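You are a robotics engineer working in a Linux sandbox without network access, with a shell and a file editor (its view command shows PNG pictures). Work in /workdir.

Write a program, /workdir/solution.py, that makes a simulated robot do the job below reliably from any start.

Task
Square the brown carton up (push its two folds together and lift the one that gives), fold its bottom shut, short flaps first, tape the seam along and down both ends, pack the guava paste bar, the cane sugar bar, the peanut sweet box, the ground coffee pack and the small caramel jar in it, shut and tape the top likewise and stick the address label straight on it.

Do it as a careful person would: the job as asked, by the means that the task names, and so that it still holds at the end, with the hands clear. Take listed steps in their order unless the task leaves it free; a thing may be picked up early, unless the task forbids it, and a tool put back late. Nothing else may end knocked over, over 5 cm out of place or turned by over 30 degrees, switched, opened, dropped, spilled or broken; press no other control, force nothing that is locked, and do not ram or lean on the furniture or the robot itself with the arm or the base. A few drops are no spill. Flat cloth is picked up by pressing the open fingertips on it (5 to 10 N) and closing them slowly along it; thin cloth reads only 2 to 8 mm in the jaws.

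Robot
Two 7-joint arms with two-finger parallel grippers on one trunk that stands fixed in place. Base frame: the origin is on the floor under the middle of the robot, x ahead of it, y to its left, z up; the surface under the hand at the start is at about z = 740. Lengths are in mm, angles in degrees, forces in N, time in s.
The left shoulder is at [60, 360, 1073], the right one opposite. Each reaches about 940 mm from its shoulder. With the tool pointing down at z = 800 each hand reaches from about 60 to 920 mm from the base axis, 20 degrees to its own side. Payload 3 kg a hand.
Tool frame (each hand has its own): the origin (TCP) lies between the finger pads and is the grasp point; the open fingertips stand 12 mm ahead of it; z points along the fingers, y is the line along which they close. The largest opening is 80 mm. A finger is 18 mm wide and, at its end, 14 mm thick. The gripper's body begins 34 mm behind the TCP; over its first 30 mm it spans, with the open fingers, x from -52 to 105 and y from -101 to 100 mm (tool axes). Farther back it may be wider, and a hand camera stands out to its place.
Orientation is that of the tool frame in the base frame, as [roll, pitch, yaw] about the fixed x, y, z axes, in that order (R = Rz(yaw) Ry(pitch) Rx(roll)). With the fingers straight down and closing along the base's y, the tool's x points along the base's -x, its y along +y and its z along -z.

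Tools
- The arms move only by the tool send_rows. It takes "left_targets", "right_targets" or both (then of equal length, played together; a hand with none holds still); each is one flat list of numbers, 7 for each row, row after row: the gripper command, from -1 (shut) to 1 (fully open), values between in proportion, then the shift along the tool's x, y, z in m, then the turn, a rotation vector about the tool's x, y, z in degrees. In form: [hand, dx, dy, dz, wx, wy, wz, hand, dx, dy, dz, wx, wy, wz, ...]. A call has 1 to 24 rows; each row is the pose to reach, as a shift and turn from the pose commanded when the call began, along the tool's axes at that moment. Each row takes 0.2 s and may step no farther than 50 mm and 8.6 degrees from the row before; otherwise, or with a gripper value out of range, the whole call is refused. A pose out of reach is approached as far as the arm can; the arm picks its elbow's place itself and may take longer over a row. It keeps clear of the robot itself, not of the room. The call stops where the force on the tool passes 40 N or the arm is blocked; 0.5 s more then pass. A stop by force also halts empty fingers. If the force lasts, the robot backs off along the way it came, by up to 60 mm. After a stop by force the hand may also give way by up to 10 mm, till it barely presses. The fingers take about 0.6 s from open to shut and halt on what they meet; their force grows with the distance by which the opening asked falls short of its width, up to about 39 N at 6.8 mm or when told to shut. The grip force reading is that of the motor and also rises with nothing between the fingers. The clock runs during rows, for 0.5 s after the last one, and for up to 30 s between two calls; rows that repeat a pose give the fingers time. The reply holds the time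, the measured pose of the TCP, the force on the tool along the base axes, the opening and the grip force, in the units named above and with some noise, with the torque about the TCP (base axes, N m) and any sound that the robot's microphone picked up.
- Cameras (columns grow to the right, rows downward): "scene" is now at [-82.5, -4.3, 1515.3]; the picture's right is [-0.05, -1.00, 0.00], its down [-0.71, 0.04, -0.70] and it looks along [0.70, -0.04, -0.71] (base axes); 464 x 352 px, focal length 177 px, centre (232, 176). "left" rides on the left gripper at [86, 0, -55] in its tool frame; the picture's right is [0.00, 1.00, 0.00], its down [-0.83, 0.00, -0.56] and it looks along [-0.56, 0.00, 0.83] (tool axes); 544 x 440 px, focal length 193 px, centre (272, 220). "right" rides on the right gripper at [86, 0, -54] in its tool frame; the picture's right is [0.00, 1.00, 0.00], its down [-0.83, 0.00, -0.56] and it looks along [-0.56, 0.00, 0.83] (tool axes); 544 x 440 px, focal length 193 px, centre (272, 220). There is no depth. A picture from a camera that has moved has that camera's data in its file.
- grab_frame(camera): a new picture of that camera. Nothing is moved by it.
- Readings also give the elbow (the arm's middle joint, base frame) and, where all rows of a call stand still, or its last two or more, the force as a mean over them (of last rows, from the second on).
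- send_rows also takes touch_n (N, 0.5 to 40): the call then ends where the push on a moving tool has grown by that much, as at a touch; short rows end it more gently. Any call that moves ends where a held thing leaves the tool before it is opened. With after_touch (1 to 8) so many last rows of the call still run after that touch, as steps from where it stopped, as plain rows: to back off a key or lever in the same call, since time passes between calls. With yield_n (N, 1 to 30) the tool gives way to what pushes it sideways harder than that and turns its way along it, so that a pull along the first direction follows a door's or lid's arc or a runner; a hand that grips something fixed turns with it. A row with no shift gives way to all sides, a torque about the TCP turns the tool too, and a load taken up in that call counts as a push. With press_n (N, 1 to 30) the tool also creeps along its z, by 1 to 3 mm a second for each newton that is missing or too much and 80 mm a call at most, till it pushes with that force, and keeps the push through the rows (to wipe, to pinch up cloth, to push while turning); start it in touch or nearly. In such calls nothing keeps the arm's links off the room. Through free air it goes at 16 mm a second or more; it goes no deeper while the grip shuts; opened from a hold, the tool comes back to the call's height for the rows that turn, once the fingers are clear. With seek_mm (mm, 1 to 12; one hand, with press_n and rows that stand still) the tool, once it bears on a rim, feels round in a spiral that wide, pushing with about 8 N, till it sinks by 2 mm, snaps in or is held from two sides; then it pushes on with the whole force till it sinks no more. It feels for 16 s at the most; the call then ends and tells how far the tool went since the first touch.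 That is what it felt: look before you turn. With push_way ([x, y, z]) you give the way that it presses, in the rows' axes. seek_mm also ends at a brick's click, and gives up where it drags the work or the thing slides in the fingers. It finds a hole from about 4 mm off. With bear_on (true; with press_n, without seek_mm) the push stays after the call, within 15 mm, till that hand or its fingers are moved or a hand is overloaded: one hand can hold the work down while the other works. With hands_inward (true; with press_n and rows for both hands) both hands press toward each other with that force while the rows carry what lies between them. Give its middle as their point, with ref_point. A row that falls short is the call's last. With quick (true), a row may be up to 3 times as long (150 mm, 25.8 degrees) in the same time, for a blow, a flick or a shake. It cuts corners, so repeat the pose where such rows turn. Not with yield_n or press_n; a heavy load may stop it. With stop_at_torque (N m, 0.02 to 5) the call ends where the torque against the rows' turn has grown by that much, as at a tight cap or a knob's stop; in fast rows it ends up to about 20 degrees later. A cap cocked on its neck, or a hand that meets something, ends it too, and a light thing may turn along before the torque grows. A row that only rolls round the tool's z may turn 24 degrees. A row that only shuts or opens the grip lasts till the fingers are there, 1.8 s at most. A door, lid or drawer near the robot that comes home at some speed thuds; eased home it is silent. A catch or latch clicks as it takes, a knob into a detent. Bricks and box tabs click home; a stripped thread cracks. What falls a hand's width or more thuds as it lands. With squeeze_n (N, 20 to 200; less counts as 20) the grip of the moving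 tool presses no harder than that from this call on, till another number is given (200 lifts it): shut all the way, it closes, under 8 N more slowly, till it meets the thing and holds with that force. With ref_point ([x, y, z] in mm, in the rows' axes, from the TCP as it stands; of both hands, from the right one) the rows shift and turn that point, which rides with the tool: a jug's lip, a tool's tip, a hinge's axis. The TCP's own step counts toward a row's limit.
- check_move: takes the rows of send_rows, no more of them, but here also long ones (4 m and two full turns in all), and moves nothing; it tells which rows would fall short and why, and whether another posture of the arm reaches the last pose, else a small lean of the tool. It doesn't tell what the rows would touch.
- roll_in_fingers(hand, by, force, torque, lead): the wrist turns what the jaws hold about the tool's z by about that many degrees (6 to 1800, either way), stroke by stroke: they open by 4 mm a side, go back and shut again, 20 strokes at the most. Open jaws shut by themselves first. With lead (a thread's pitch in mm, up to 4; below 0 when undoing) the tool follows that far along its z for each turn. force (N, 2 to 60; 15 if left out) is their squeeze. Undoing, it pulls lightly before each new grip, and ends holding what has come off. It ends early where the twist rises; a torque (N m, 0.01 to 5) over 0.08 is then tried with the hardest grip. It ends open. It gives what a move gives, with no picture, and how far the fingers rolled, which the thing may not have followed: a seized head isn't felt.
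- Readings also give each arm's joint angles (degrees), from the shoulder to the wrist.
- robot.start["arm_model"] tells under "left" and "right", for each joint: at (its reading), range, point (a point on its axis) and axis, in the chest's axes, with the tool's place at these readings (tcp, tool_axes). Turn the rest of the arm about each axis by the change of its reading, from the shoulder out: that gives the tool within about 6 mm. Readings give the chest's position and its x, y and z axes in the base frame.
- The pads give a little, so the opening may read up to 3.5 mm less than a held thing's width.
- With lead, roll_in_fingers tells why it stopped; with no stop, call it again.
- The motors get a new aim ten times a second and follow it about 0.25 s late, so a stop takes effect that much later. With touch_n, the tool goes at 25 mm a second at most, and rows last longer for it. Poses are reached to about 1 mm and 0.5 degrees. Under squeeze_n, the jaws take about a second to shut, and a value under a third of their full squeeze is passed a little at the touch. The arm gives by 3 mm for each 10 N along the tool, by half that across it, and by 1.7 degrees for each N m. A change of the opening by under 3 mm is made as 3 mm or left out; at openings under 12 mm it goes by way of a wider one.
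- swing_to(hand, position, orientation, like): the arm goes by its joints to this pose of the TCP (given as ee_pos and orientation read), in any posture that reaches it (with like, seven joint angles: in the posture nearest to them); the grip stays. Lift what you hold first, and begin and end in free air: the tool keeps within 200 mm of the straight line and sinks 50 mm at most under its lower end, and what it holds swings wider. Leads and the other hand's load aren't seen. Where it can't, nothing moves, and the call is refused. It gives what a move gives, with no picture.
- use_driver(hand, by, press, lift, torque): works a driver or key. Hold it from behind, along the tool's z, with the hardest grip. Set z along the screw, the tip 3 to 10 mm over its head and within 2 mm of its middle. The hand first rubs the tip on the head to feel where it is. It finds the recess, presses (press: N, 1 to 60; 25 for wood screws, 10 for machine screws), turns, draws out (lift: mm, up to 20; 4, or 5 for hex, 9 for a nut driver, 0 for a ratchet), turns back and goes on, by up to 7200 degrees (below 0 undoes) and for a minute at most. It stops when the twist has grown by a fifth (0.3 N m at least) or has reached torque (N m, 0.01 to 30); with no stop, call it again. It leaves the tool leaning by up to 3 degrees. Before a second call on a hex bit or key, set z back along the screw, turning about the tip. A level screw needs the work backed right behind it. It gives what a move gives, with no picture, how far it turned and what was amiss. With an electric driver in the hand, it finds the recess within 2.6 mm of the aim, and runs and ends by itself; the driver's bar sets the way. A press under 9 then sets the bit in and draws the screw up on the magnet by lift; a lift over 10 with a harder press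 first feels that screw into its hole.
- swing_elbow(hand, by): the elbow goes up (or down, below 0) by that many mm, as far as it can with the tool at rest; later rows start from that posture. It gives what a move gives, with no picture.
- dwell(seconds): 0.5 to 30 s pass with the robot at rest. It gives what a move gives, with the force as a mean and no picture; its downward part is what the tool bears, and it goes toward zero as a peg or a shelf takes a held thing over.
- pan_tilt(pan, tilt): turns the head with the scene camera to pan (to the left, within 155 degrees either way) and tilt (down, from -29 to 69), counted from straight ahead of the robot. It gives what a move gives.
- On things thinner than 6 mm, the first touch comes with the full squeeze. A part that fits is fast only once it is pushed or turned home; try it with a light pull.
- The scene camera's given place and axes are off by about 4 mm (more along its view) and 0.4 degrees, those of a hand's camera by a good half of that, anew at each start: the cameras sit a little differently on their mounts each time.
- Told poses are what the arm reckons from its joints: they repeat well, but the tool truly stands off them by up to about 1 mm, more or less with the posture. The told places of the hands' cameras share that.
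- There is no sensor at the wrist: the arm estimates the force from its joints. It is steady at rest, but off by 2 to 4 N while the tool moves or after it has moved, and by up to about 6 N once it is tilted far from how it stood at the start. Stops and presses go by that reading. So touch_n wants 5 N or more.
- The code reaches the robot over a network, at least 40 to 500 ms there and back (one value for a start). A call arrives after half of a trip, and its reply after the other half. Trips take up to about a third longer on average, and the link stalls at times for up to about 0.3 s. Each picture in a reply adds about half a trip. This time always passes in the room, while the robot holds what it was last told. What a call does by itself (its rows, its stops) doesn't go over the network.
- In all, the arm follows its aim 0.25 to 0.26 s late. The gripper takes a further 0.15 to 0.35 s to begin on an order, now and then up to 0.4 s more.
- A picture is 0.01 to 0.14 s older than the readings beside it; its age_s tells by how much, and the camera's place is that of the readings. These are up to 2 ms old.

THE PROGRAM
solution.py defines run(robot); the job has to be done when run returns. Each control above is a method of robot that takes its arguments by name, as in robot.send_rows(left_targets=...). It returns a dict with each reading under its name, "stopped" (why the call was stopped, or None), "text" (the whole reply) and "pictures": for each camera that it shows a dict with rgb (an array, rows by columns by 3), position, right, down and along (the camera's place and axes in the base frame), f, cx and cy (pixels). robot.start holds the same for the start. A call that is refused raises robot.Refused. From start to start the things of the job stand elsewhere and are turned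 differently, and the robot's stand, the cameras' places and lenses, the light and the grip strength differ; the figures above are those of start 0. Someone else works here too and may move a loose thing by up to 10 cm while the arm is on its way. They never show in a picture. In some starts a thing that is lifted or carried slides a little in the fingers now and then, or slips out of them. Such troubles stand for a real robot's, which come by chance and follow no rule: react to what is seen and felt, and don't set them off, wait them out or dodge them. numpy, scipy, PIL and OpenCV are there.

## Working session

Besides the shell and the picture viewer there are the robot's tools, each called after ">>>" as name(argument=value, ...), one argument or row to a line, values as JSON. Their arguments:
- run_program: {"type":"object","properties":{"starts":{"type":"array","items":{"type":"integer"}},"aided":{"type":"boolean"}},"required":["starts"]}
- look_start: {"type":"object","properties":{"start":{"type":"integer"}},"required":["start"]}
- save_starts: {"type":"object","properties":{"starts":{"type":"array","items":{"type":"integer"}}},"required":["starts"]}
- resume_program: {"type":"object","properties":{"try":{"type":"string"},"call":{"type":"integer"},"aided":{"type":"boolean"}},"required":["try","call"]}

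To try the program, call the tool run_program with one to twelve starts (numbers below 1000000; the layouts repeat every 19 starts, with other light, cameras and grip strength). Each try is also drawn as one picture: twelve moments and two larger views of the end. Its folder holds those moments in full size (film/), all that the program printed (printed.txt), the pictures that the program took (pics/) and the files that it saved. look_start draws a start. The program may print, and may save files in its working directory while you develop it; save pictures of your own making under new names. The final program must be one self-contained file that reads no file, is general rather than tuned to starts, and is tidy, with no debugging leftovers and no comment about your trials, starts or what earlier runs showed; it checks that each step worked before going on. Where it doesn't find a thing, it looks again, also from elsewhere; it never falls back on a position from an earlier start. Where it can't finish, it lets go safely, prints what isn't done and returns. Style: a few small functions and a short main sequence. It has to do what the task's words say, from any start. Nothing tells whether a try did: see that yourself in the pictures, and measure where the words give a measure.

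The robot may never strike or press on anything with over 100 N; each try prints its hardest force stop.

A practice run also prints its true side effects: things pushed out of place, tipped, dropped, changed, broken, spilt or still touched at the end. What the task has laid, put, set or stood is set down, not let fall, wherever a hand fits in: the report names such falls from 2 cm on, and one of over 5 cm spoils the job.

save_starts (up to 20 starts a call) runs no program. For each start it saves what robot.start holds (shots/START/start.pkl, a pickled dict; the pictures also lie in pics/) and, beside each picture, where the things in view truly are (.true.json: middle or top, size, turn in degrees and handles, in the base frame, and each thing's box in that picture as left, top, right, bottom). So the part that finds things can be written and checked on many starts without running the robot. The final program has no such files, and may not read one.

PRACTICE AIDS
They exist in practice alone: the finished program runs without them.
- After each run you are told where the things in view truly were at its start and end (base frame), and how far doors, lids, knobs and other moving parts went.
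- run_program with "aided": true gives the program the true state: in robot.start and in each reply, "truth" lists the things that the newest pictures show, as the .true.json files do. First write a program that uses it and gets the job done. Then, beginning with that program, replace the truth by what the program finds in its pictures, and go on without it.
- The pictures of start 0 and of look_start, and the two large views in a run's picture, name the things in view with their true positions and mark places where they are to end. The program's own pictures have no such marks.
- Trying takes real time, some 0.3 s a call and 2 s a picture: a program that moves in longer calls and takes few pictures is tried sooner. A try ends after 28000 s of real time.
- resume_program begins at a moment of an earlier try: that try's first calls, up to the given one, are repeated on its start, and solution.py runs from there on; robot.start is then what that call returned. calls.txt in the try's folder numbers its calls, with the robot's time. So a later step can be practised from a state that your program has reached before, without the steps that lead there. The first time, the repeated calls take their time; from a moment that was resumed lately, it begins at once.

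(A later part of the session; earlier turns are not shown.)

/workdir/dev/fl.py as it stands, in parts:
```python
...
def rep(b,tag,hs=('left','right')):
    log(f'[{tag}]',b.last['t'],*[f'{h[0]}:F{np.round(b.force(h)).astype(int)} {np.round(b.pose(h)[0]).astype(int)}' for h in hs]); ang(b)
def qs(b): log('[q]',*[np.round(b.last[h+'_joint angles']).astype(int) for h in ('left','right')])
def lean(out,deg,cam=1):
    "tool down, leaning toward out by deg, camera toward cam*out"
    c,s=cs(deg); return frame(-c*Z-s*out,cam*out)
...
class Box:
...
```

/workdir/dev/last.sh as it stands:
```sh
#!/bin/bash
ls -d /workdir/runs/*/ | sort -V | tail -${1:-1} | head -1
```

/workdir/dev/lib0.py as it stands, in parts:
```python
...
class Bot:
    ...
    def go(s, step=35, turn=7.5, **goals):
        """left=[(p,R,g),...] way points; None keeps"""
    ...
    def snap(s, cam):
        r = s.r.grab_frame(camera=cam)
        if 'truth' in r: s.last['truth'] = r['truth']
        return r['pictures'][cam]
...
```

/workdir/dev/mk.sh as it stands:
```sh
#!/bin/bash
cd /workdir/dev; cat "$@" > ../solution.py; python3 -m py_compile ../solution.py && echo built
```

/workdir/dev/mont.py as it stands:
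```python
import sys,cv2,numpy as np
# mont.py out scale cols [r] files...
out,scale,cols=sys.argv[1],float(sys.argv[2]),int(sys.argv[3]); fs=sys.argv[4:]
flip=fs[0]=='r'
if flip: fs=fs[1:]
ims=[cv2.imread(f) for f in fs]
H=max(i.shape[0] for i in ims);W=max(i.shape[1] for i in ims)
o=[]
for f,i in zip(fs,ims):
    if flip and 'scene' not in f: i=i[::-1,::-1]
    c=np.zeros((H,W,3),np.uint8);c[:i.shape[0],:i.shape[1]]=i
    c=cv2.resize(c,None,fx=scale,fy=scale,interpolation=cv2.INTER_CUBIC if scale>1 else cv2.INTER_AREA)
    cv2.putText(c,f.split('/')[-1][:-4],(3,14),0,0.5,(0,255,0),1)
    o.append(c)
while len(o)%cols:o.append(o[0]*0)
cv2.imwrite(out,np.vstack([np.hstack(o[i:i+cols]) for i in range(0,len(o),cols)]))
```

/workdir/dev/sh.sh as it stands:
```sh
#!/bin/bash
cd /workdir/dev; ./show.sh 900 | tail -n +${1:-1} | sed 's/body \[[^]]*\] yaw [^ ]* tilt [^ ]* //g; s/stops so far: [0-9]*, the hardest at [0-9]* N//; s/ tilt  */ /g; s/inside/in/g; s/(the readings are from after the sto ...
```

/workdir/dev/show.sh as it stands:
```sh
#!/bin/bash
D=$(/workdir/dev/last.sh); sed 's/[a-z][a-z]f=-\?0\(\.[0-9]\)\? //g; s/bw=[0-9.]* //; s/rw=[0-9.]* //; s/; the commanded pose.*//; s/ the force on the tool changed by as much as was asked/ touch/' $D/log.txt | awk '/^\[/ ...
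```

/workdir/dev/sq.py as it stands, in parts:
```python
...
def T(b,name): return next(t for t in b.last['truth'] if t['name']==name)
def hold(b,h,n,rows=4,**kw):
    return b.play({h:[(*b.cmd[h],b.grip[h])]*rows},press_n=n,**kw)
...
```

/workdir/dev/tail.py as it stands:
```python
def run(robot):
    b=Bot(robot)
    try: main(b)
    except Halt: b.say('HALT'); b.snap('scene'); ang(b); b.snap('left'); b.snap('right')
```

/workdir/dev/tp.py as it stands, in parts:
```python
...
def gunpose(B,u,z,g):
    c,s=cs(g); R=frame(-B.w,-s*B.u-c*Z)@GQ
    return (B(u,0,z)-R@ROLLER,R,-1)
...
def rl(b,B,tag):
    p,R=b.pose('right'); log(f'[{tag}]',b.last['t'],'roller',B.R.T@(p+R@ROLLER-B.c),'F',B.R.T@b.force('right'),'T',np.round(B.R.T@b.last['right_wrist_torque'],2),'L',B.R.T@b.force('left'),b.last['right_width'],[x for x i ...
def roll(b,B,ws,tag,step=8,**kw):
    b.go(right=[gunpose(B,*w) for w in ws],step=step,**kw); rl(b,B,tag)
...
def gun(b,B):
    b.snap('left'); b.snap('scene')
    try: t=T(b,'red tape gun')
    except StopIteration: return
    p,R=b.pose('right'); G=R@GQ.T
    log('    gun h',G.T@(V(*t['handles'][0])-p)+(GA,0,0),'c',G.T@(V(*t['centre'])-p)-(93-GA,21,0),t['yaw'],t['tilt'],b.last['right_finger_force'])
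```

>>> resume_program(
  try="055_start17",
  call=86,
  aided=true,
)

```text
start 17: the program ran to its end; ended at 217 s after 12 calls; force stops 0; side effects: sweets carton back bottom is still touched; sweets carton front bottom is still touched; yard tape gun is still touched; picture: runs/057_start17/film.png
truly, at the start (base frame, mm): guava paste bar middle [888.0, 256.0, 756.0], turned 135.0 degrees; brown carton inside top [665.0, 75.0, 828.0], turned -90.0 degrees; cane sugar bar middle [648.0, 271.0, 754.0], turned -12.0 degrees; peanut sweet box middle [821.0, 438.0, 757.0], turned -116.0 degrees; ground coffee pack middle [712.0, 410.0, 759.0], turned -14.0 degrees; small caramel jar middle [658.0, 490.0, 770.0], turned -168.0 degrees; address label middle [695.0, -485.0, 815.0], turned -90.0 degrees; brown carton back wall middle [710.0, -95.0, 752.0], turned to 178.0 degrees (shut 90.0, open 0.0); brown carton back bottom flap middle [616.0, -95.0, 752.0], turned to 0.0 degrees (shut 90.0, open 0.0); brown carton back top flap middle [804.0, -95.0, 752.0], turned to 0.0 degrees (shut 90.0, open 0.0); brown carton left bottom flap middle [620.0, 110.0, 749.0], turned to 0.0 degrees (shut 90.0, open 0.0); red tape gun middle [724.0, -316.0, 769.0], turned 2.0 degrees; brown carton front bottom flap middle [616.0, 75.0, 742.0], turned to 0.0 degrees (shut 90.0, open 0.0); brown carton left wall middle [710.0, 110.0, 749.0], turned to 2.0 degrees (shut 90.0, open 0.0); brown carton front top flap middle [804.0, 75.0, 742.0], turned to 0.0 degrees (shut 90.0, open 0.0)
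truly, at the end (base frame, mm): brown carton middle [687.0, 27.0, 876.0], turned 136.0 degrees; guava paste bar middle [888.0, 256.0, 756.0], turned 135.0 degrees; brown carton inside top [626.0, -36.0, 921.0], turned 136.0 degrees; cane sugar bar middle [648.0, 271.0, 754.0], turned -12.0 degrees; peanut sweet box middle [821.0, 438.0, 757.0], turned -116.0 degrees; ground coffee pack middle [712.0, 410.0, 759.0], turned -14.0 degrees; small caramel jar middle [658.0, 490.0, 770.0], turned -168.0 degrees; address label middle [695.0, -485.0, 815.0], turned -90.0 degrees; brown carton right bottom flap middle [566.0, 20.0, 923.0], turned to 90.0 degrees (shut 90.0, open 0.0); red tape gun middle [828.0, -232.0, 902.0], turned 136.0 degrees; brown carton back bottom flap middle [591.0, -63.0, 927.0], turned to 90.3 degrees (shut 90.0, open 0.0); brown carton right wall middle [536.0, 51.0, 876.0], turned to 87.8 degrees (shut 90.0, open 0.0); brown carton front bottom flap middle [657.0, -4.0, 927.0], turned to 90.3 degrees (shut 90.0, open 0.0); brown carton back wall middle [561.0, -94.0, 876.0], turned to 92.2 degrees (shut 90.0, open 0.0); brown carton left bottom flap middle [682.0, -87.0, 923.0], turned to 90.0 degrees (shut 90.0, open 0.0); brown carton right top flap middle [537.0, 51.0, 786.0], turned to -0.0 degrees (shut 90.0, open 0.0)
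truly, parts that move: brown carton back wall turns from 90 (shut) to 0 (open) degrees: 178 at the start, 92.2 to 178 on the way, 92.2 at the end; brown carton back bottom flap turns from 90 (shut) to 0 (open) degrees: 0 at the start, 0 to 90.3 on the way, 90.3 at the end; brown carton back top flap turns from 90 (shut) to 0 (open) degrees: 0 at the start, 0 to 0 on the way, 0 at the end; brown carton left bottom flap turns from 90 (shut) to 0 (open) degrees: 0 at the start, 0 to 90 on the way, 90 at the end; brown carton front bottom flap turns from 90 (shut) to 0 (open) degrees: 0 at the start, 0 to 90.3 on the way, 90.3 at the end; brown carton left wall turns from 90 (shut) to 0 (open) degrees: 2 at the start, 2 to 87.8 on the way, 87.8 at the end; brown carton front top flap turns from 90 (shut) to 0 (open) degrees: 0 at the start, 0 to 0 on the way, 0 at the end; brown carton right wall turns from 90 (shut) to 0 (open) degrees: 87.8 at the start, 87.8 to 87.8 on the way, 87.8 at the end
```

```bash
cd /workdir/dev; ./sh.sh; D=$(./last.sh); tail -n 3 $D/calls.txt; python3 mont.py /tmp/m.png 1 3 $(ls $D/pics/*.png | tail -n 6)
```

```text
[q] [ 2 -23 2 139 1 65 4] [ -6 49 0 66 85 72 -48]
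[h1] 207.7 l:F[-1 2 12] [575 14 951] r:F[ 0 -1 -3] [ 878 -279 1057] | bbf=79.5 fbf=79.6 lbf=89.5 rbf=89.5 in [626.0, -36.0, 921.0] yaw 136.0 
[hold] 210.4 l:F[-4 6 26] [575 15 942] r:F[ 0 -1 -4] [ 877 -279 1057] | bbf=90.3 fbf=90.3 lbf=90 rbf=90 in [626.0, -36.0, 921.0] yaw 136.0 
[q] [ 21 18 13 119 -4 34 -8] [ -6 49 0 65 85 72 -47]
[near] 212.9 roller [147.2 1.3 -48.2] F [ 0. 1.8 -5.8] T [ 0.3 -0.3 0.3] L [-6. 1.2 24. ] 21.9 [] | bbf=90.3 fbf=90.3 lbf=90 rbf=90 in [626.0, -36.0, 921.0] yaw 136.0 
[q] [ 21 18 13 119 -4 34 -8] [ -5 55 1 71 89 70 -60]
!! ["stopped in row 7 (right hand): touch
[touch] 215.5 roller [135.3 0.5 -48.8] F [ 1. -1.6 -4.6] T [ 0.1 -0.5 -0. ] L [-6.3 1.2 24. ] 21.9 ['heard: rip'] | bbf=90.3 fbf=90.3 lbf=90 rbf=90 in [626.0, -36.0, 921.0] yaw 136.0 
 gun h [-0.9 -0.6 -0. ] c [-0.2 -3.3 1. ] 136.0 90 24.2
96 215.8 s grab_frame
97 216.2 s grab_frame
98 216.6 s grab_frame
```

View /tmp/m.png

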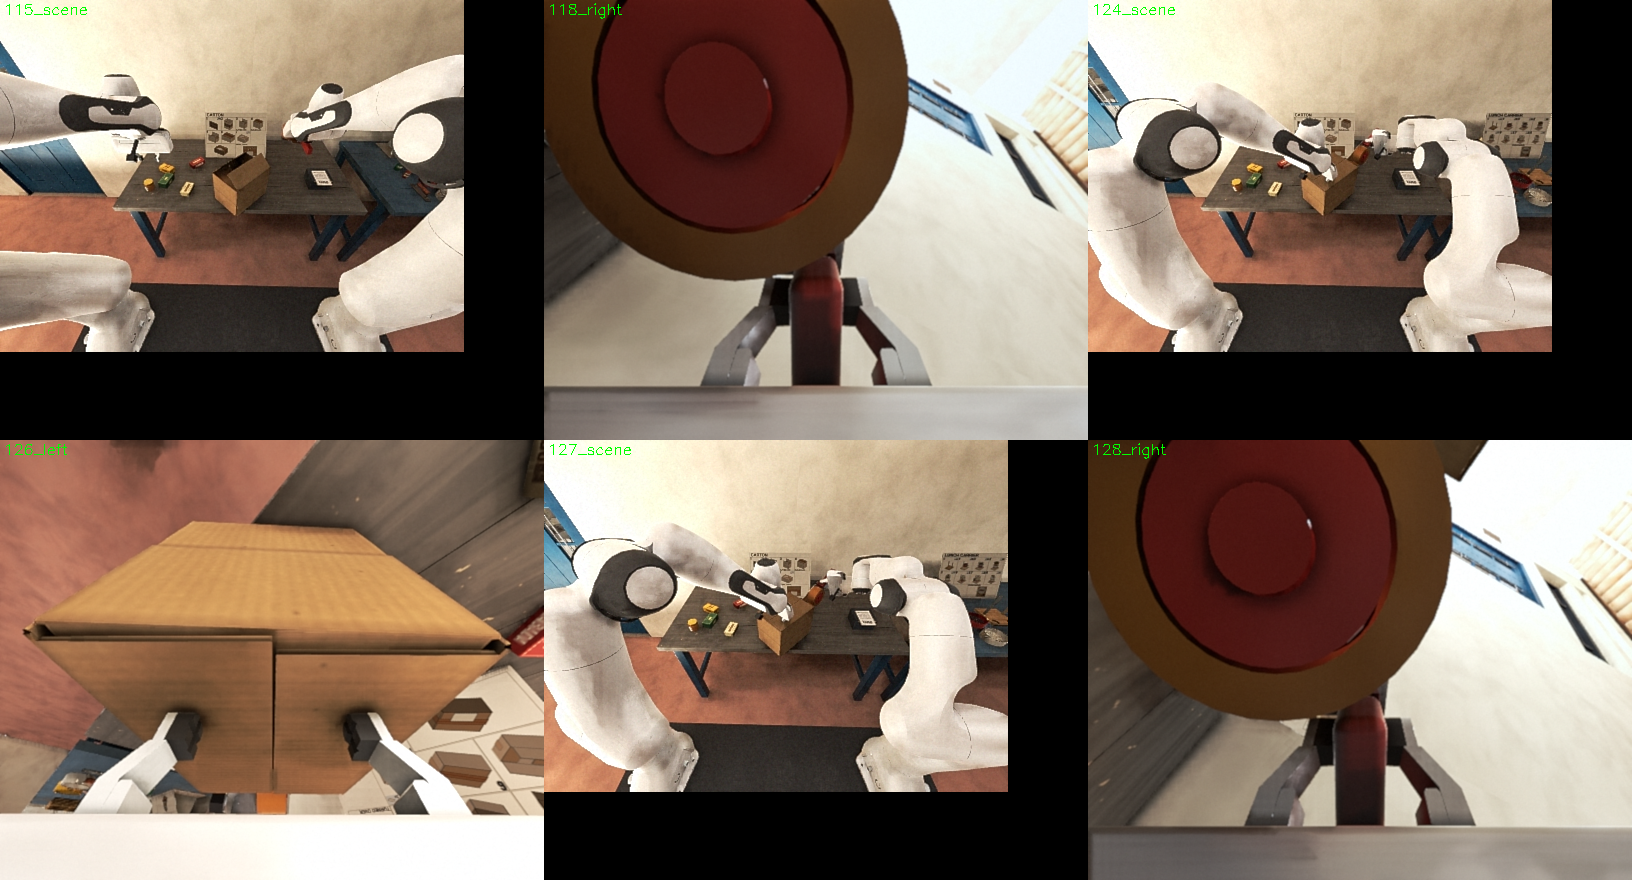

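```bash
cd /workdir/dev
cat > e8.py <<'E'
def main(b):
    B=Box((623.7,-33.8,927),-44); Rh=b.cmd['left'][1]
    hold(b,'left',24,6,bear_on=True,push_way=list(Rh.T@-Z)); rl(b,B,'hold')
    roll(b,B,[(130,-50,62)]*3,'press',3)
    roll(b,B,[(130,-25,60)],'up',5)
    roll(b,B,[(130,0,56)],'up',5)
    roll(b,B,[(128.5,5,45),(126,7,35)],'corner',12)
    roll(b,B,[(122,9,20),(110,9,10)],'corner',12); gun(b,B)
    roll(b,B,[(70,9,3)],'top',10)
    roll(b,B,[(30,9,0)],'top',10); qs(b); gun(b,B)
    b.go(left=(B(-70,0,40),),step=4); rl(b,B,'left up')
    Rs=lean(B.w,30)
    b.go(left=[(B(-70,20,80),),(B(-50,90,80),Rs,-.5),(B(20,75,50),)]); b.go(left=(B(20,66,15),),step=6); rl(b,B,'left side'); qs(b); gun(b,B)
    hold(b,'left',20,8,bear_on=True,push_way=list(Rs.T@-Z)); rl(b,B,'hold'); b.snap('left')
    roll(b,B,[(-40,9,-10)],'top',10); qs(b); b.snap('left')
    roll(b,B,[(-110,9,-25)],'top',10); qs(b); b.snap('left')
    roll(b,B,[(-122,9,-35),(-126,7,-45)],'corner',12); qs(b)
    roll(b,B,[(-128.5,5,-55),(-130,0,-62)],'corner',12); qs(b)
    roll(b,B,[(-130,-25,-72)],'down',8); qs(b)
    roll(b,B,[(-130,-50,-72)],'down',5); qs(b); gun(b,B)
E
./mk.sh lib0.py sq.py fl.py tp.py e8.py tail.py
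```

```text
built
```

>>> resume_program(
  try="057_start17",
  call=98,
  aided=true,
)

```text
start 17: the program ran to its end; ended at 219 s after 5 calls; force stops 0; side effects: sweets carton back bottom is still touched; sweets carton front bottom is still touched; picture: runs/058_start17/film.png
truly, at the start (base frame, mm): guava paste bar middle [888.0, 256.0, 756.0], turned 135.0 degrees; brown carton inside top [665.0, 75.0, 828.0], turned -90.0 degrees; cane sugar bar middle [648.0, 271.0, 754.0], turned -12.0 degrees; peanut sweet box middle [821.0, 438.0, 757.0], turned -116.0 degrees; ground coffee pack middle [712.0, 410.0, 759.0], turned -14.0 degrees; small caramel jar middle [658.0, 490.0, 770.0], turned -168.0 degrees; address label middle [695.0, -485.0, 815.0], turned -90.0 degrees; brown carton back wall middle [710.0, -95.0, 752.0], turned to 178.0 degrees (shut 90.0, open 0.0); brown carton back bottom flap middle [616.0, -95.0, 752.0], turned to 0.0 degrees (shut 90.0, open 0.0); brown carton back top flap middle [804.0, -95.0, 752.0], turned to 0.0 degrees (shut 90.0, open 0.0); brown carton left bottom flap middle [620.0, 110.0, 749.0], turned to 0.0 degrees (shut 90.0, open 0.0); red tape gun middle [724.0, -316.0, 769.0], turned 2.0 degrees; brown carton front bottom flap middle [616.0, 75.0, 742.0], turned to 0.0 degrees (shut 90.0, open 0.0); brown carton left wall middle [710.0, 110.0, 749.0], turned to 2.0 degrees (shut 90.0, open 0.0); brown carton front top flap middle [804.0, 75.0, 742.0], turned to 0.0 degrees (shut 90.0, open 0.0)
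truly, at the end (base frame, mm): brown carton middle [687.0, 27.0, 876.0], turned 136.0 degrees; guava paste bar middle [888.0, 256.0, 756.0], turned 135.0 degrees; brown carton inside top [627.0, -36.0, 921.0], turned 136.0 degrees; cane sugar bar middle [648.0, 271.0, 754.0], turned -12.0 degrees; peanut sweet box middle [821.0, 438.0, 757.0], turned -116.0 degrees; ground coffee pack middle [712.0, 410.0, 759.0], turned -14.0 degrees; small caramel jar middle [658.0, 490.0, 770.0], turned -168.0 degrees; address label middle [695.0, -485.0, 815.0], turned -90.0 degrees; brown carton right bottom flap middle [567.0, 20.0, 923.0], turned to 90.0 degrees (shut 90.0, open 0.0); brown carton back bottom flap middle [592.0, -62.0, 927.0], turned to 90.3 degrees (shut 90.0, open 0.0); brown carton front bottom flap middle [657.0, -4.0, 927.0], turned to 90.3 degrees (shut 90.0, open 0.0); brown carton right wall middle [537.0, 51.0, 876.0], turned to 87.8 degrees (shut 90.0, open 0.0); brown carton back wall middle [562.0, -94.0, 876.0], turned to 92.2 degrees (shut 90.0, open 0.0); brown carton left bottom flap middle [682.0, -87.0, 923.0], turned to 90.0 degrees (shut 90.0, open 0.0); brown carton right top flap middle [537.0, 51.0, 786.0], turned to -0.0 degrees (shut 90.0, open 0.0); brown carton back top flap middle [562.0, -93.0, 783.0], turned to 0.7 degrees (shut 90.0, open 0.0)
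truly, parts that move: brown carton back wall turns from 90 (shut) to 0 (open) degrees: 178 at the start, 92.2 to 178 on the way, 92.2 at the end; brown carton back bottom flap turns from 90 (shut) to 0 (open) degrees: 0 at the start, 0 to 90.3 on the way, 90.3 at the end; brown carton back top flap turns from 90 (shut) to 0 (open) degrees: 0 at the start, 0 to 1 on the way, 0.7 at the end; brown carton left bottom flap turns from 90 (shut) to 0 (open) degrees: 0 at the start, 0 to 90 on the way, 90 at the end; brown carton front bottom flap turns from 90 (shut) to 0 (open) degrees: 0 at the start, 0 to 90.3 on the way, 90.3 at the end; brown carton left wall turns from 90 (shut) to 0 (open) degrees: 2 at the start, 2 to 87.8 on the way, 87.8 at the end; brown carton front top flap turns from 90 (shut) to 0 (open) degrees: 0 at the start, 0 to 0 on the way, 0 at the end; brown carton right wall turns from 90 (shut) to 0 (open) degrees: 87.8 at the start, 87.8 to 87.8 on the way, 87.8 at the end
```

```bash
cd /workdir/dev; ./sh.sh | sed 's/| bbf.*lbf/| lbf/'; D=$(./last.sh); tail -n 3 $D/calls.txt; python3 mont.py /tmp/m.png 1 3 $(ls $D/pics/*.png | tail -n 9)
```

```text
[hold] 216.2 roller [503.9 -96.2 4.6] F [-1.9 2.8 -1.9] T [-0.2 0. 0. ] L [-4.6 1.3 24.6] 0.0 [] | lbf=90 rbf=90 in [627.0, -35.0, 921.0] yaw 136.0 
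!! ['right hand OOR: row 4 (row 4: the arm is stretched; short by 3.0 mm and 4.0 degrees)'] {'right': array([ 859.3, -294.1, 1013.9])}
[HALT] t=217.8 stop=None
 l [576.2, 15.0, 942.1] [-180.0, 10.3, 136.2] F [-2.1, 3.3, 23.6] T [0.37, 0.15, 0.05] w 78.6 0.1 q [21, 18, 13, 119, -4, 34, -8] err [ 0. -0.1 9.1]
 r [859.3, -294.1, 1013.9] [-174.3, 9.9, -70.9] F [0.6, 0.4, -0.3] T [0.33, 0.13, -0.02] w 0.0 18.5 q [2, 68, 0, 20, 12, 90, -107] err [0. 0. 0.]
 ['right hand OOR: row 4 (row 4: the arm is stretched; short by 3.0 mm and 4.0 degrees)'] | lbf=90 rbf=90 in [627.0, -36.0, 921.0] yaw 136.0 
101 218.0 s grab_frame
102 218.4 s grab_frame
103 218.8 s grab_frame
```

View /tmp/m.png

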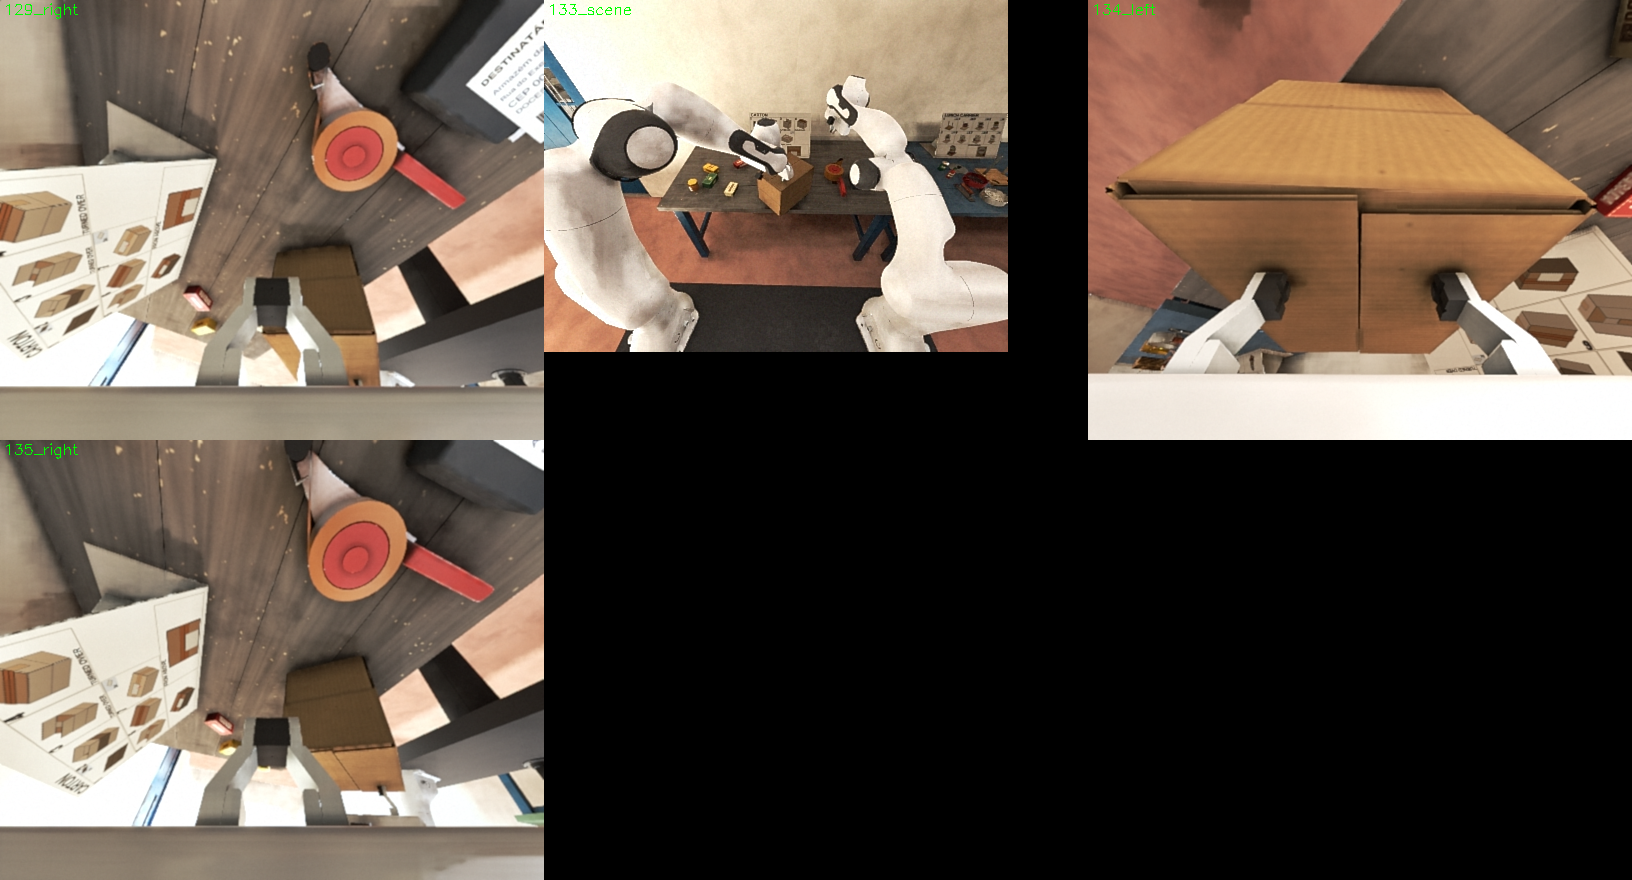

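View /workdir/runs/058_start17/film.png

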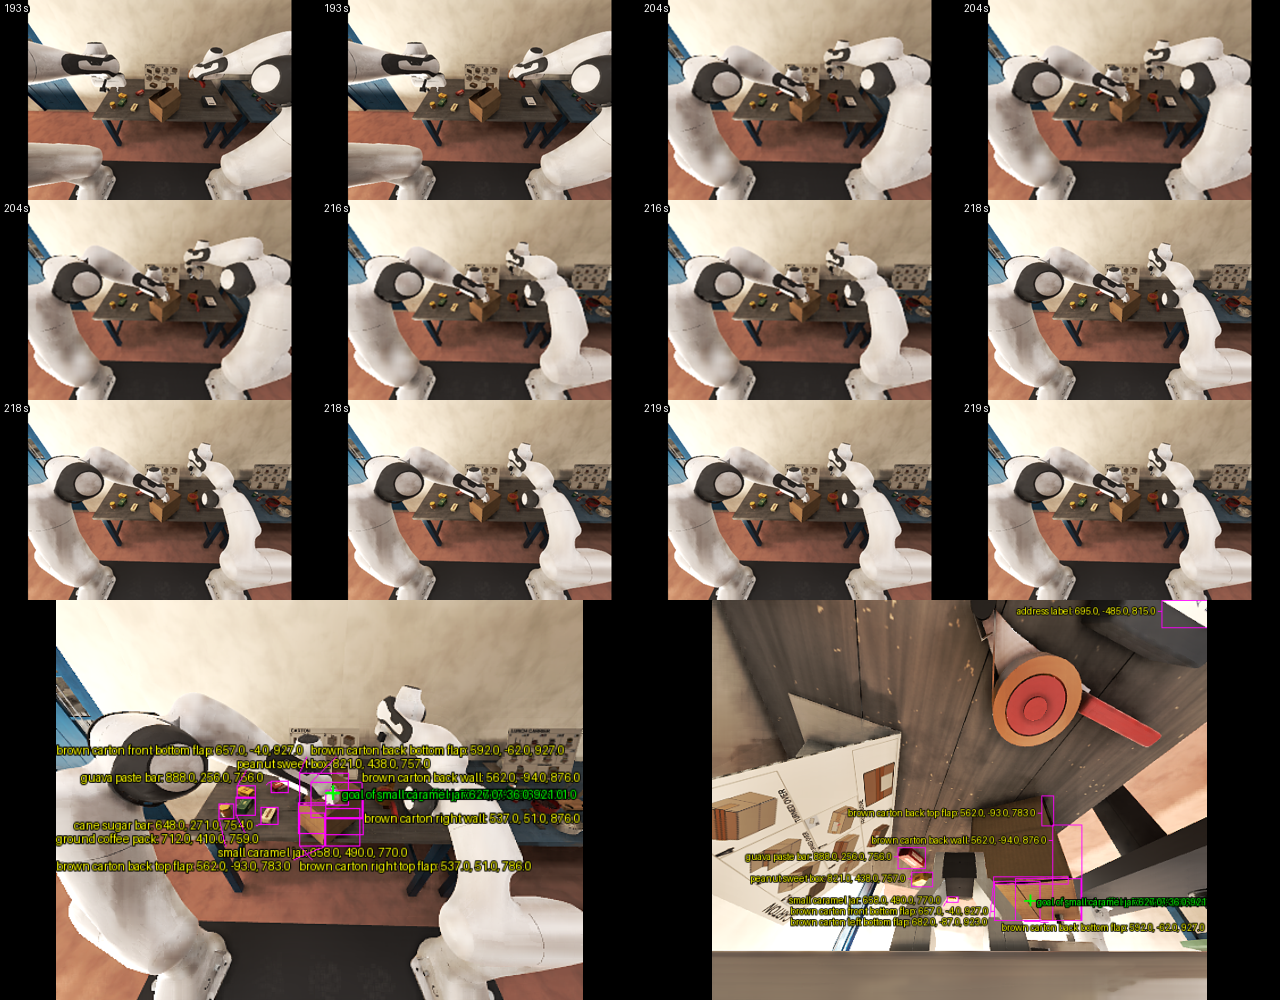

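```bash
cd /workdir/runs; paste <(sed -n 68,100p 057_start17/calls.txt) <(sed -n 68,100p 058_start17/calls.txt); cat 058_start17/printed.txt | tail -5
```

```text
68 161.5 s send_rows	68 161.5 s send_rows
69 161.8 s grab_frame	69 161.8 s grab_frame
70 165.6 s swing_to	70 165.6 s swing_to
71 168.0 s swing_to	71 168.0 s swing_to
72 173.7 s send_rows	72 173.7 s send_rows
73 175.9 s send_rows	73 175.9 s send_rows
74 177.5 s send_rows	74 177.5 s send_rows
75 179.6 s send_rows	75 179.6 s send_rows
76 181.9 s send_rows	76 181.9 s send_rows
77 184.0 s send_rows	77 184.0 s send_rows
78 184.2 s grab_frame	78 184.2 s grab_frame
79 186.1 s send_rows	79 186.1 s send_rows
80 186.3 s grab_frame	80 186.3 s grab_frame
81 188.6 s send_rows	81 188.6 s send_rows
82 190.2 s send_rows	82 190.2 s send_rows
83 192.5 s send_rows	83 192.5 s send_rows
84 192.8 s grab_frame	84 192.8 s grab_frame
85 193.2 s grab_frame	85 193.2 s grab_frame
86 193.6 s grab_frame	86 193.6 s grab_frame
87 199.3 s send_rows	87 195.5 s send_rows
88 201.2 s send_rows	88 197.2 s send_rows
89 201.4 s grab_frame	89 197.5 s grab_frame
90 205.3 s send_rows	90 201.4 s send_rows
91 207.7 s send_rows	91 203.7 s send_rows
92 210.4 s send_rows	92 206.5 s send_rows
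93 212.9 s send_rows	93 209.7 s send_rows
94 213.2 s grab_frame	94 209.9 s grab_frame
95 215.5 s send_rows	95 213.1 s send_rows
96 215.8 s grab_frame	96 213.3 s grab_frame
97 216.2 s grab_frame	97 213.7 s grab_frame
98 216.6 s grab_frame	98 214.1 s grab_frame
	99 216.2 s send_rows
	100 217.8 s send_rows
```

```bash
cd /workdir/dev
cat > e8.py <<'E'
def main(b):
    B=Box((623.7,-33.8,927),-44)
    p,R,_=gunpose(B,175,-50,62)
    b.go(right=[((780,-290,1130),gunpose(B,0,0,0)[1]),(p+(0,0,120),R)]); qs(b); b.snap('right')
    Rh=lean(-B.u,10)
    b.go(left=[(B(-70,120,170),Rh,1),(B(-70,0,120),),(B(-70,0,75),)]); b.go(left=(B(-70,0,19),),step=8); rep(b,'h1')
    hold(b,'left',24,10,bear_on=True,push_way=list(Rh.T@-Z)); rep(b,'hold'); qs(b)
    roll(b,B,[(175,-50,62),(150,-50,62)],'near',20); qs(b)
    b.go(right=gunpose(B,120,-50,62),touch_n=5,step=3); rl(b,B,'touch')
    roll(b,B,[(130,-50,62)]*3,'press',3)
    roll(b,B,[(130,-25,60)],'up',5)
    roll(b,B,[(130,0,56)],'up',5)
    roll(b,B,[(128.5,5,45),(126,7,35)],'corner',12)
    roll(b,B,[(122,9,20),(110,9,10)],'corner',12); gun(b,B)
    roll(b,B,[(70,9,3)],'top',10)
    roll(b,B,[(30,9,0)],'top',10); qs(b); gun(b,B)
    b.go(left=(B(-70,0,40),),step=4); rl(b,B,'left up')
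    Rs=lean(B.w,30)
    b.go(left=[(B(-70,20,80),),(B(-50,90,80),Rs,-.5),(B(20,75,50),)]); b.go(left=(B(20,66,15),),step=6); rl(b,B,'left side'); qs(b); gun(b,B)
    hold(b,'left',20,8,bear_on=True,push_way=list(Rs.T@-Z)); rl(b,B,'hold'); b.snap('left')
    roll(b,B,[(-40,9,-10)],'top',10); qs(b); b.snap('left')
    roll(b,B,[(-110,9,-25)],'top',10); qs(b); b.snap('left')
    roll(b,B,[(-122,9,-35),(-126,7,-45)],'corner',12); qs(b)
    roll(b,B,[(-128.5,5,-55),(-130,0,-62)],'corner',12); qs(b)
    roll(b,B,[(-130,-25,-72)],'down',8); qs(b)
    roll(b,B,[(-130,-50,-72)],'down',5); qs(b); gun(b,B)
E
./mk.sh lib0.py sq.py fl.py tp.py e8.py tail.py
```

```text
built
```

>>> resume_program(
  try="055_start17",
  call=86,
  aided=true,
)

```text
start 17: the program ran to its end; ended at 260 s after 35 calls; force stops 0; side effects: sweets carton front bottom is still touched; yard tape gun is still touched; picture: runs/059_start17/film.png
truly, at the start (base frame, mm): guava paste bar middle [888.0, 256.0, 756.0], turned 135.0 degrees; brown carton inside top [665.0, 75.0, 828.0], turned -90.0 degrees; cane sugar bar middle [648.0, 271.0, 754.0], turned -12.0 degrees; peanut sweet box middle [821.0, 438.0, 757.0], turned -116.0 degrees; ground coffee pack middle [712.0, 410.0, 759.0], turned -14.0 degrees; small caramel jar middle [658.0, 490.0, 770.0], turned -168.0 degrees; address label middle [695.0, -485.0, 815.0], turned -90.0 degrees; brown carton back wall middle [710.0, -95.0, 752.0], turned to 178.0 degrees (shut 90.0, open 0.0); brown carton back bottom flap middle [616.0, -95.0, 752.0], turned to 0.0 degrees (shut 90.0, open 0.0); brown carton back top flap middle [804.0, -95.0, 752.0], turned to 0.0 degrees (shut 90.0, open 0.0); brown carton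 left bottom flap middle [620.0, 110.0, 749.0], turned to 0.0 degrees (shut 90.0, open 0.0); red tape gun middle [724.0, -316.0, 769.0], turned 2.0 degrees; brown carton front bottom flap middle [616.0, 75.0, 742.0], turned to 0.0 degrees (shut 90.0, open 0.0); brown carton left wall middle [710.0, 110.0, 749.0], turned to 2.0 degrees (shut 90.0, open 0.0); brown carton front top flap middle [804.0, 75.0, 742.0], turned to 0.0 degrees (shut 90.0, open 0.0)
truly, at the end (base frame, mm): brown carton middle [688.0, 27.0, 876.0], turned 136.0 degrees; guava paste bar middle [888.0, 256.0, 756.0], turned 135.0 degrees; brown carton inside top [627.0, -36.0, 921.0], turned 136.0 degrees; cane sugar bar middle [648.0, 271.0, 754.0], turned -12.0 degrees; peanut sweet box middle [821.0, 438.0, 757.0], turned -116.0 degrees; ground coffee pack middle [712.0, 410.0, 759.0], turned -14.0 degrees; small caramel jar middle [658.0, 490.0, 770.0], turned -168.0 degrees; address label middle [695.0, -485.0, 815.0], turned -90.0 degrees; brown carton front bottom flap middle [658.0, -4.0, 927.0], turned to 90.3 degrees (shut 90.0, open 0.0); red tape gun middle [457.0, 127.0, 1042.0], turned -44.0 degrees; brown carton back bottom flap middle [592.0, -62.0, 927.0], turned to 90.2 degrees (shut 90.0, open 0.0); brown carton front top flap middle [687.0, 26.0, 783.0], turned to 1.7 degrees (shut 90.0, open 0.0); brown carton back wall middle [562.0, -93.0, 876.0], turned to 92.3 degrees (shut 90.0, open 0.0); brown carton right wall middle [537.0, 51.0, 876.0], turned to 87.7 degrees (shut 90.0, open 0.0); brown carton right top flap middle [537.0, 51.0, 787.0], turned to -0.0 degrees (shut 90.0, open 0.0); brown carton back top flap middle [562.0, -93.0, 783.0], turned to 0.5 degrees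 (shut 90.0, open 0.0)
truly, parts that move: brown carton back wall turns from 90 (shut) to 0 (open) degrees: 178 at the start, 92.2 to 178 on the way, 92.3 at the end; brown carton back bottom flap turns from 90 (shut) to 0 (open) degrees: 0 at the start, 0 to 90.3 on the way, 90.2 at the end; brown carton back top flap turns from 90 (shut) to 0 (open) degrees: 0 at the start, 0 to 0.9 on the way, 0.5 at the end; brown carton left bottom flap turns from 90 (shut) to 0 (open) degrees: 0 at the start, 0 to 90 on the way, 90 at the end; brown carton front bottom flap turns from 90 (shut) to 0 (open) degrees: 0 at the start, 0 to 90.3 on the way, 90.3 at the end; brown carton left wall turns from 90 (shut) to 0 (open) degrees: 2 at the start, 2 to 87.8 on the way, 87.7 at the end; brown carton front top flap turns from 90 (shut) to 0 (open) degrees: 0 at the start, 0 to 1.7 on the way, 1.7 at the end; brown carton right wall turns from 90 (shut) to 0 (open) degrees: 87.8 at the start, 87.7 to 87.8 on the way, 87.7 at the end
```

```bash
cd /workdir/dev; ./sh.sh | sed 's/| bbf.*lbf/| lbf/'; D=$(./last.sh); tail -n 3 $D/calls.txt; python3 mont.py /tmp/m.png 1 3 $(ls $D/pics/*.png | tail -n 9)
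```

```text
[q] [ 2 -23 2 139 1 65 4] [ -6 49 0 66 85 72 -48]
[h1] 207.7 l:F[-1 4 13] [574 15 951] r:F[ 0 0 -4] [ 878 -279 1057] | lbf=89.5 rbf=89.5 in [626.0, -36.0, 921.0] yaw 136.0 
[hold] 210.4 l:F[-4 5 23] [574 14 942] r:F[ 0 0 -4] [ 878 -279 1057] | lbf=90 rbf=90 in [626.0, -36.0, 921.0] yaw 136.0 
[q] [ 21 18 13 119 -4 34 -8] [ -6 49 0 65 85 72 -47]
[near] 212.8 roller [147.8 1.4 -48. ] F [-0.8 0.8 -6.1] T [ 0.4 -0.2 0.1] L [-5.4 0.6 23.3] 21.9 [] | lbf=90 rbf=90 in [626.0, -36.0, 921.0] yaw 136.0 
[q] [ 21 18 13 119 -4 34 -8] [ -5 55 1 71 89 70 -60]
!! ["stopped in row 6 (right hand): touch
[touch] 214.8 roller [135.4 1.3 -48. ] F [-0.5 1.1 -4.7] T [ 0.3 -0.5 0.1] L [-5.5 1.1 23.2] 21.9 ['heard: rip'] | lbf=90 rbf=90 in [626.0, -36.0, 921.0] yaw 136.0 
[press] 216.3 roller [135. -0.6 -51.6] F [ 6.9 -1.3 -3.5] T [ 0.1 -0.6 0. ] L [-6.3 1.1 23.6] 21.9 [] | lbf=90 rbf=90 in [626.0, -36.0, 921.0] yaw 136.0 
[up] 218.5 roller [134.5 -1.7 -27.4] F [ 4.8 -1.8 -3.6] T [-0. -0.8 0. ] L [-6.1 1.3 23.3] 21.9 ['heard: rip'] | lbf=90 rbf=90 in [626.0, -36.0, 921.0] yaw 136.0 
[up] 220.8 roller [134.5 -1.5 -2.9] F [ 6.1 0.2 -3.5] T [ 0.2 -0.8 0.3] L [-6.4 1. 23.6] 22.1 ['heard: rip'] | lbf=90 rbf=90 in [626.0, -36.0, 921.0] yaw 136.0 
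[corner] 223.2 roller [128. -1.1 8.3] F [ 2.2 -0.7 -0.4] T [ 0.3 -0.7 -0.1] L [-5.8 1.5 23.4] 21.9 ['heard: rip'] | lbf=90 rbf=90 in [626.0, -36.0, 921.0] yaw 136.0 
[corner] 225.7 roller [105.3 -0.6 10.6] F [1.9 1. 1.9] T [0.2 0.2 0.3] L [-5.1 1.6 23.2] 21.9 ['heard: rip'] | lbf=90 rbf=90 in [626.0, -36.0, 921.0] yaw 136.0 
 gun h [-0.4 -0.1 0.4] c [ 0.1 -4. 1. ] 137.0 90 24.3
[top] 228.6 roller [70. -0.1 10.9] F [1.3 0.2 8.8] T [0. 0.2 0. ] L [-3.9 1.7 22. ] 21.9 ['heard: rip'] | lbf=90 rbf=90 in [626.0, -36.0, 921.0] yaw 136.0 
[top] 230.4 roller [31.4 -0.4 10.9] F [ 1.1 0.5 10.1] T [0.3 0.1 0. ] L [-4.3 1.7 22.3] 21.9 ['heard: rip'] | lbf=90 rbf=90 in [626.0, -36.0, 921.0] yaw 136.0 
[q] [ 21 18 13 119 -4 34 -8] [ 17 6 10 116 104 17 -115]
 gun h [-1. 0.1 0.5] c [-0.9 -3.5 0.5] 102.0 90 24.1
[left up] 233.7 roller [31.1 -0.4 11. ] F [ 0.8 0.9 10.7] T [ 0.3 0.2 -0.1] L [-0.1 0.7 -0.2] 21.9 [] | bbf=90.3 fbf=90.3 rbf=90 in [626.0, -36.0, 921.0] yaw 136.0 
[left side] 240.1 roller [30.3 -0.5 10.9] F [ 0.8 -0.7 10.3] T [ 0.2 -0. 0.2] L [-1.6 1.4 5. ] 21.9 [] | bbf=90.3 fbf=90.3 lw=87.7 rbf=90 in [626.0, -36.0, 921.0] yaw 136.0 
[q] [ 6 49 26 70 9 74 -112] [ 17 6 10 116 104 17 -114]
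 gun h [-1.1 -0.5 0.2] c [-0.1 -4.4 0.7] 135.0 90 24.2
[hold] 243.3 roller [30.3 0.1 11.1] F [ 1.1 -0.2 9.3] T [ 0.3 -0.1 0.1] L [-7.7 0.1 20.8] 21.9 [] | bbf=90.3 fbf=90.3 ftf=1.4 rbf=90 in [627.0, -36.0, 921.0] yaw 136.0 
[top] 246.7 roller [-36.8 1. 11.3] F [ 1. -0.8 14.4] T [ 0.1 -0.5 0.1] L [-7. 0.6 20.3] 21.9 ['heard: rip, rip'] | bbf=90.3 fbf=90.3 ftf=1.6 rbf=90 in [627.0, -35.0, 921.0] yaw 136.0 
[q] [ 6 49 26 70 9 74 -112] [ 26 4 12 114 140 3 -154]
[top] 252.8 roller [-105.6 0.2 5.1] F [ 0.6 -0.3 3.4] T [ 0.1 -0.6 0.1] L [-7.5 1.3 20.7] 23.8 ['heard: rip'] | bbf=90.3 fbf=90.3 ftf=1.6 rbf=90 in [627.0, -35.0, 921.0] yaw 136.0 
[q] [ 6 49 26 70 9 74 -112] [ 133 50 -90 123 133 16 -113]
[corner] 255.5 roller [-129.3 1.3 2.8] F [ 1.3 0.1 -5.9] T [ 0.2 -0. 0.1] L [-6.3 1. 20.6] 21.9 ['heard: rip'] | bbf=90.3 fbf=90.3 ftf=1.7 rbf=90 in [627.0, -35.0, 921.0] yaw 136.0 
[q] [ 6 49 26 70 9 74 -112] [ 136 66 -85 119 137 7 -116]
!! ["right hand OOR: row 7 (row 7: the arm would meet the robot's body; short by 9.0 mm and 2.0 degrees)"] {'right': array([ 425.8, 157.1, 1047.2])}
[HALT] t=258.5 stop=None
 l [685.3, 0.6, 943.5] [179.7, 29.9, 46.0] F [-3.5, 5.0, 20.6] T [0.25, -0.05, 0.0] w 20.0 0.8 q [6, 49, 26, 70, 9, 74, -112] err [ 0.9 -0.1 7.6]
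 r [425.8, 157.1, 1047.2] [-104.7, 27.4, -73.2] F [1.4, -0.1, -3.7] T [0.16, 0.11, -0.07] w 21.9 23.8 q [135, 74, -82, 111, 158, -3, -142] err [0. 0. 0.]
 ["right hand OOR: row 7 (row 7: the arm would meet the robot's body; short by 9.0 mm and 2.0 degrees)", 'heard: rip'] | bbf=90.2 fbf=90.3 ftf=1.7 in [627.0, -36.0, 921.0] yaw 136.0 
119 258.8 s grab_frame
120 259.2 s grab_frame
121 259.6 s grab_frame
```

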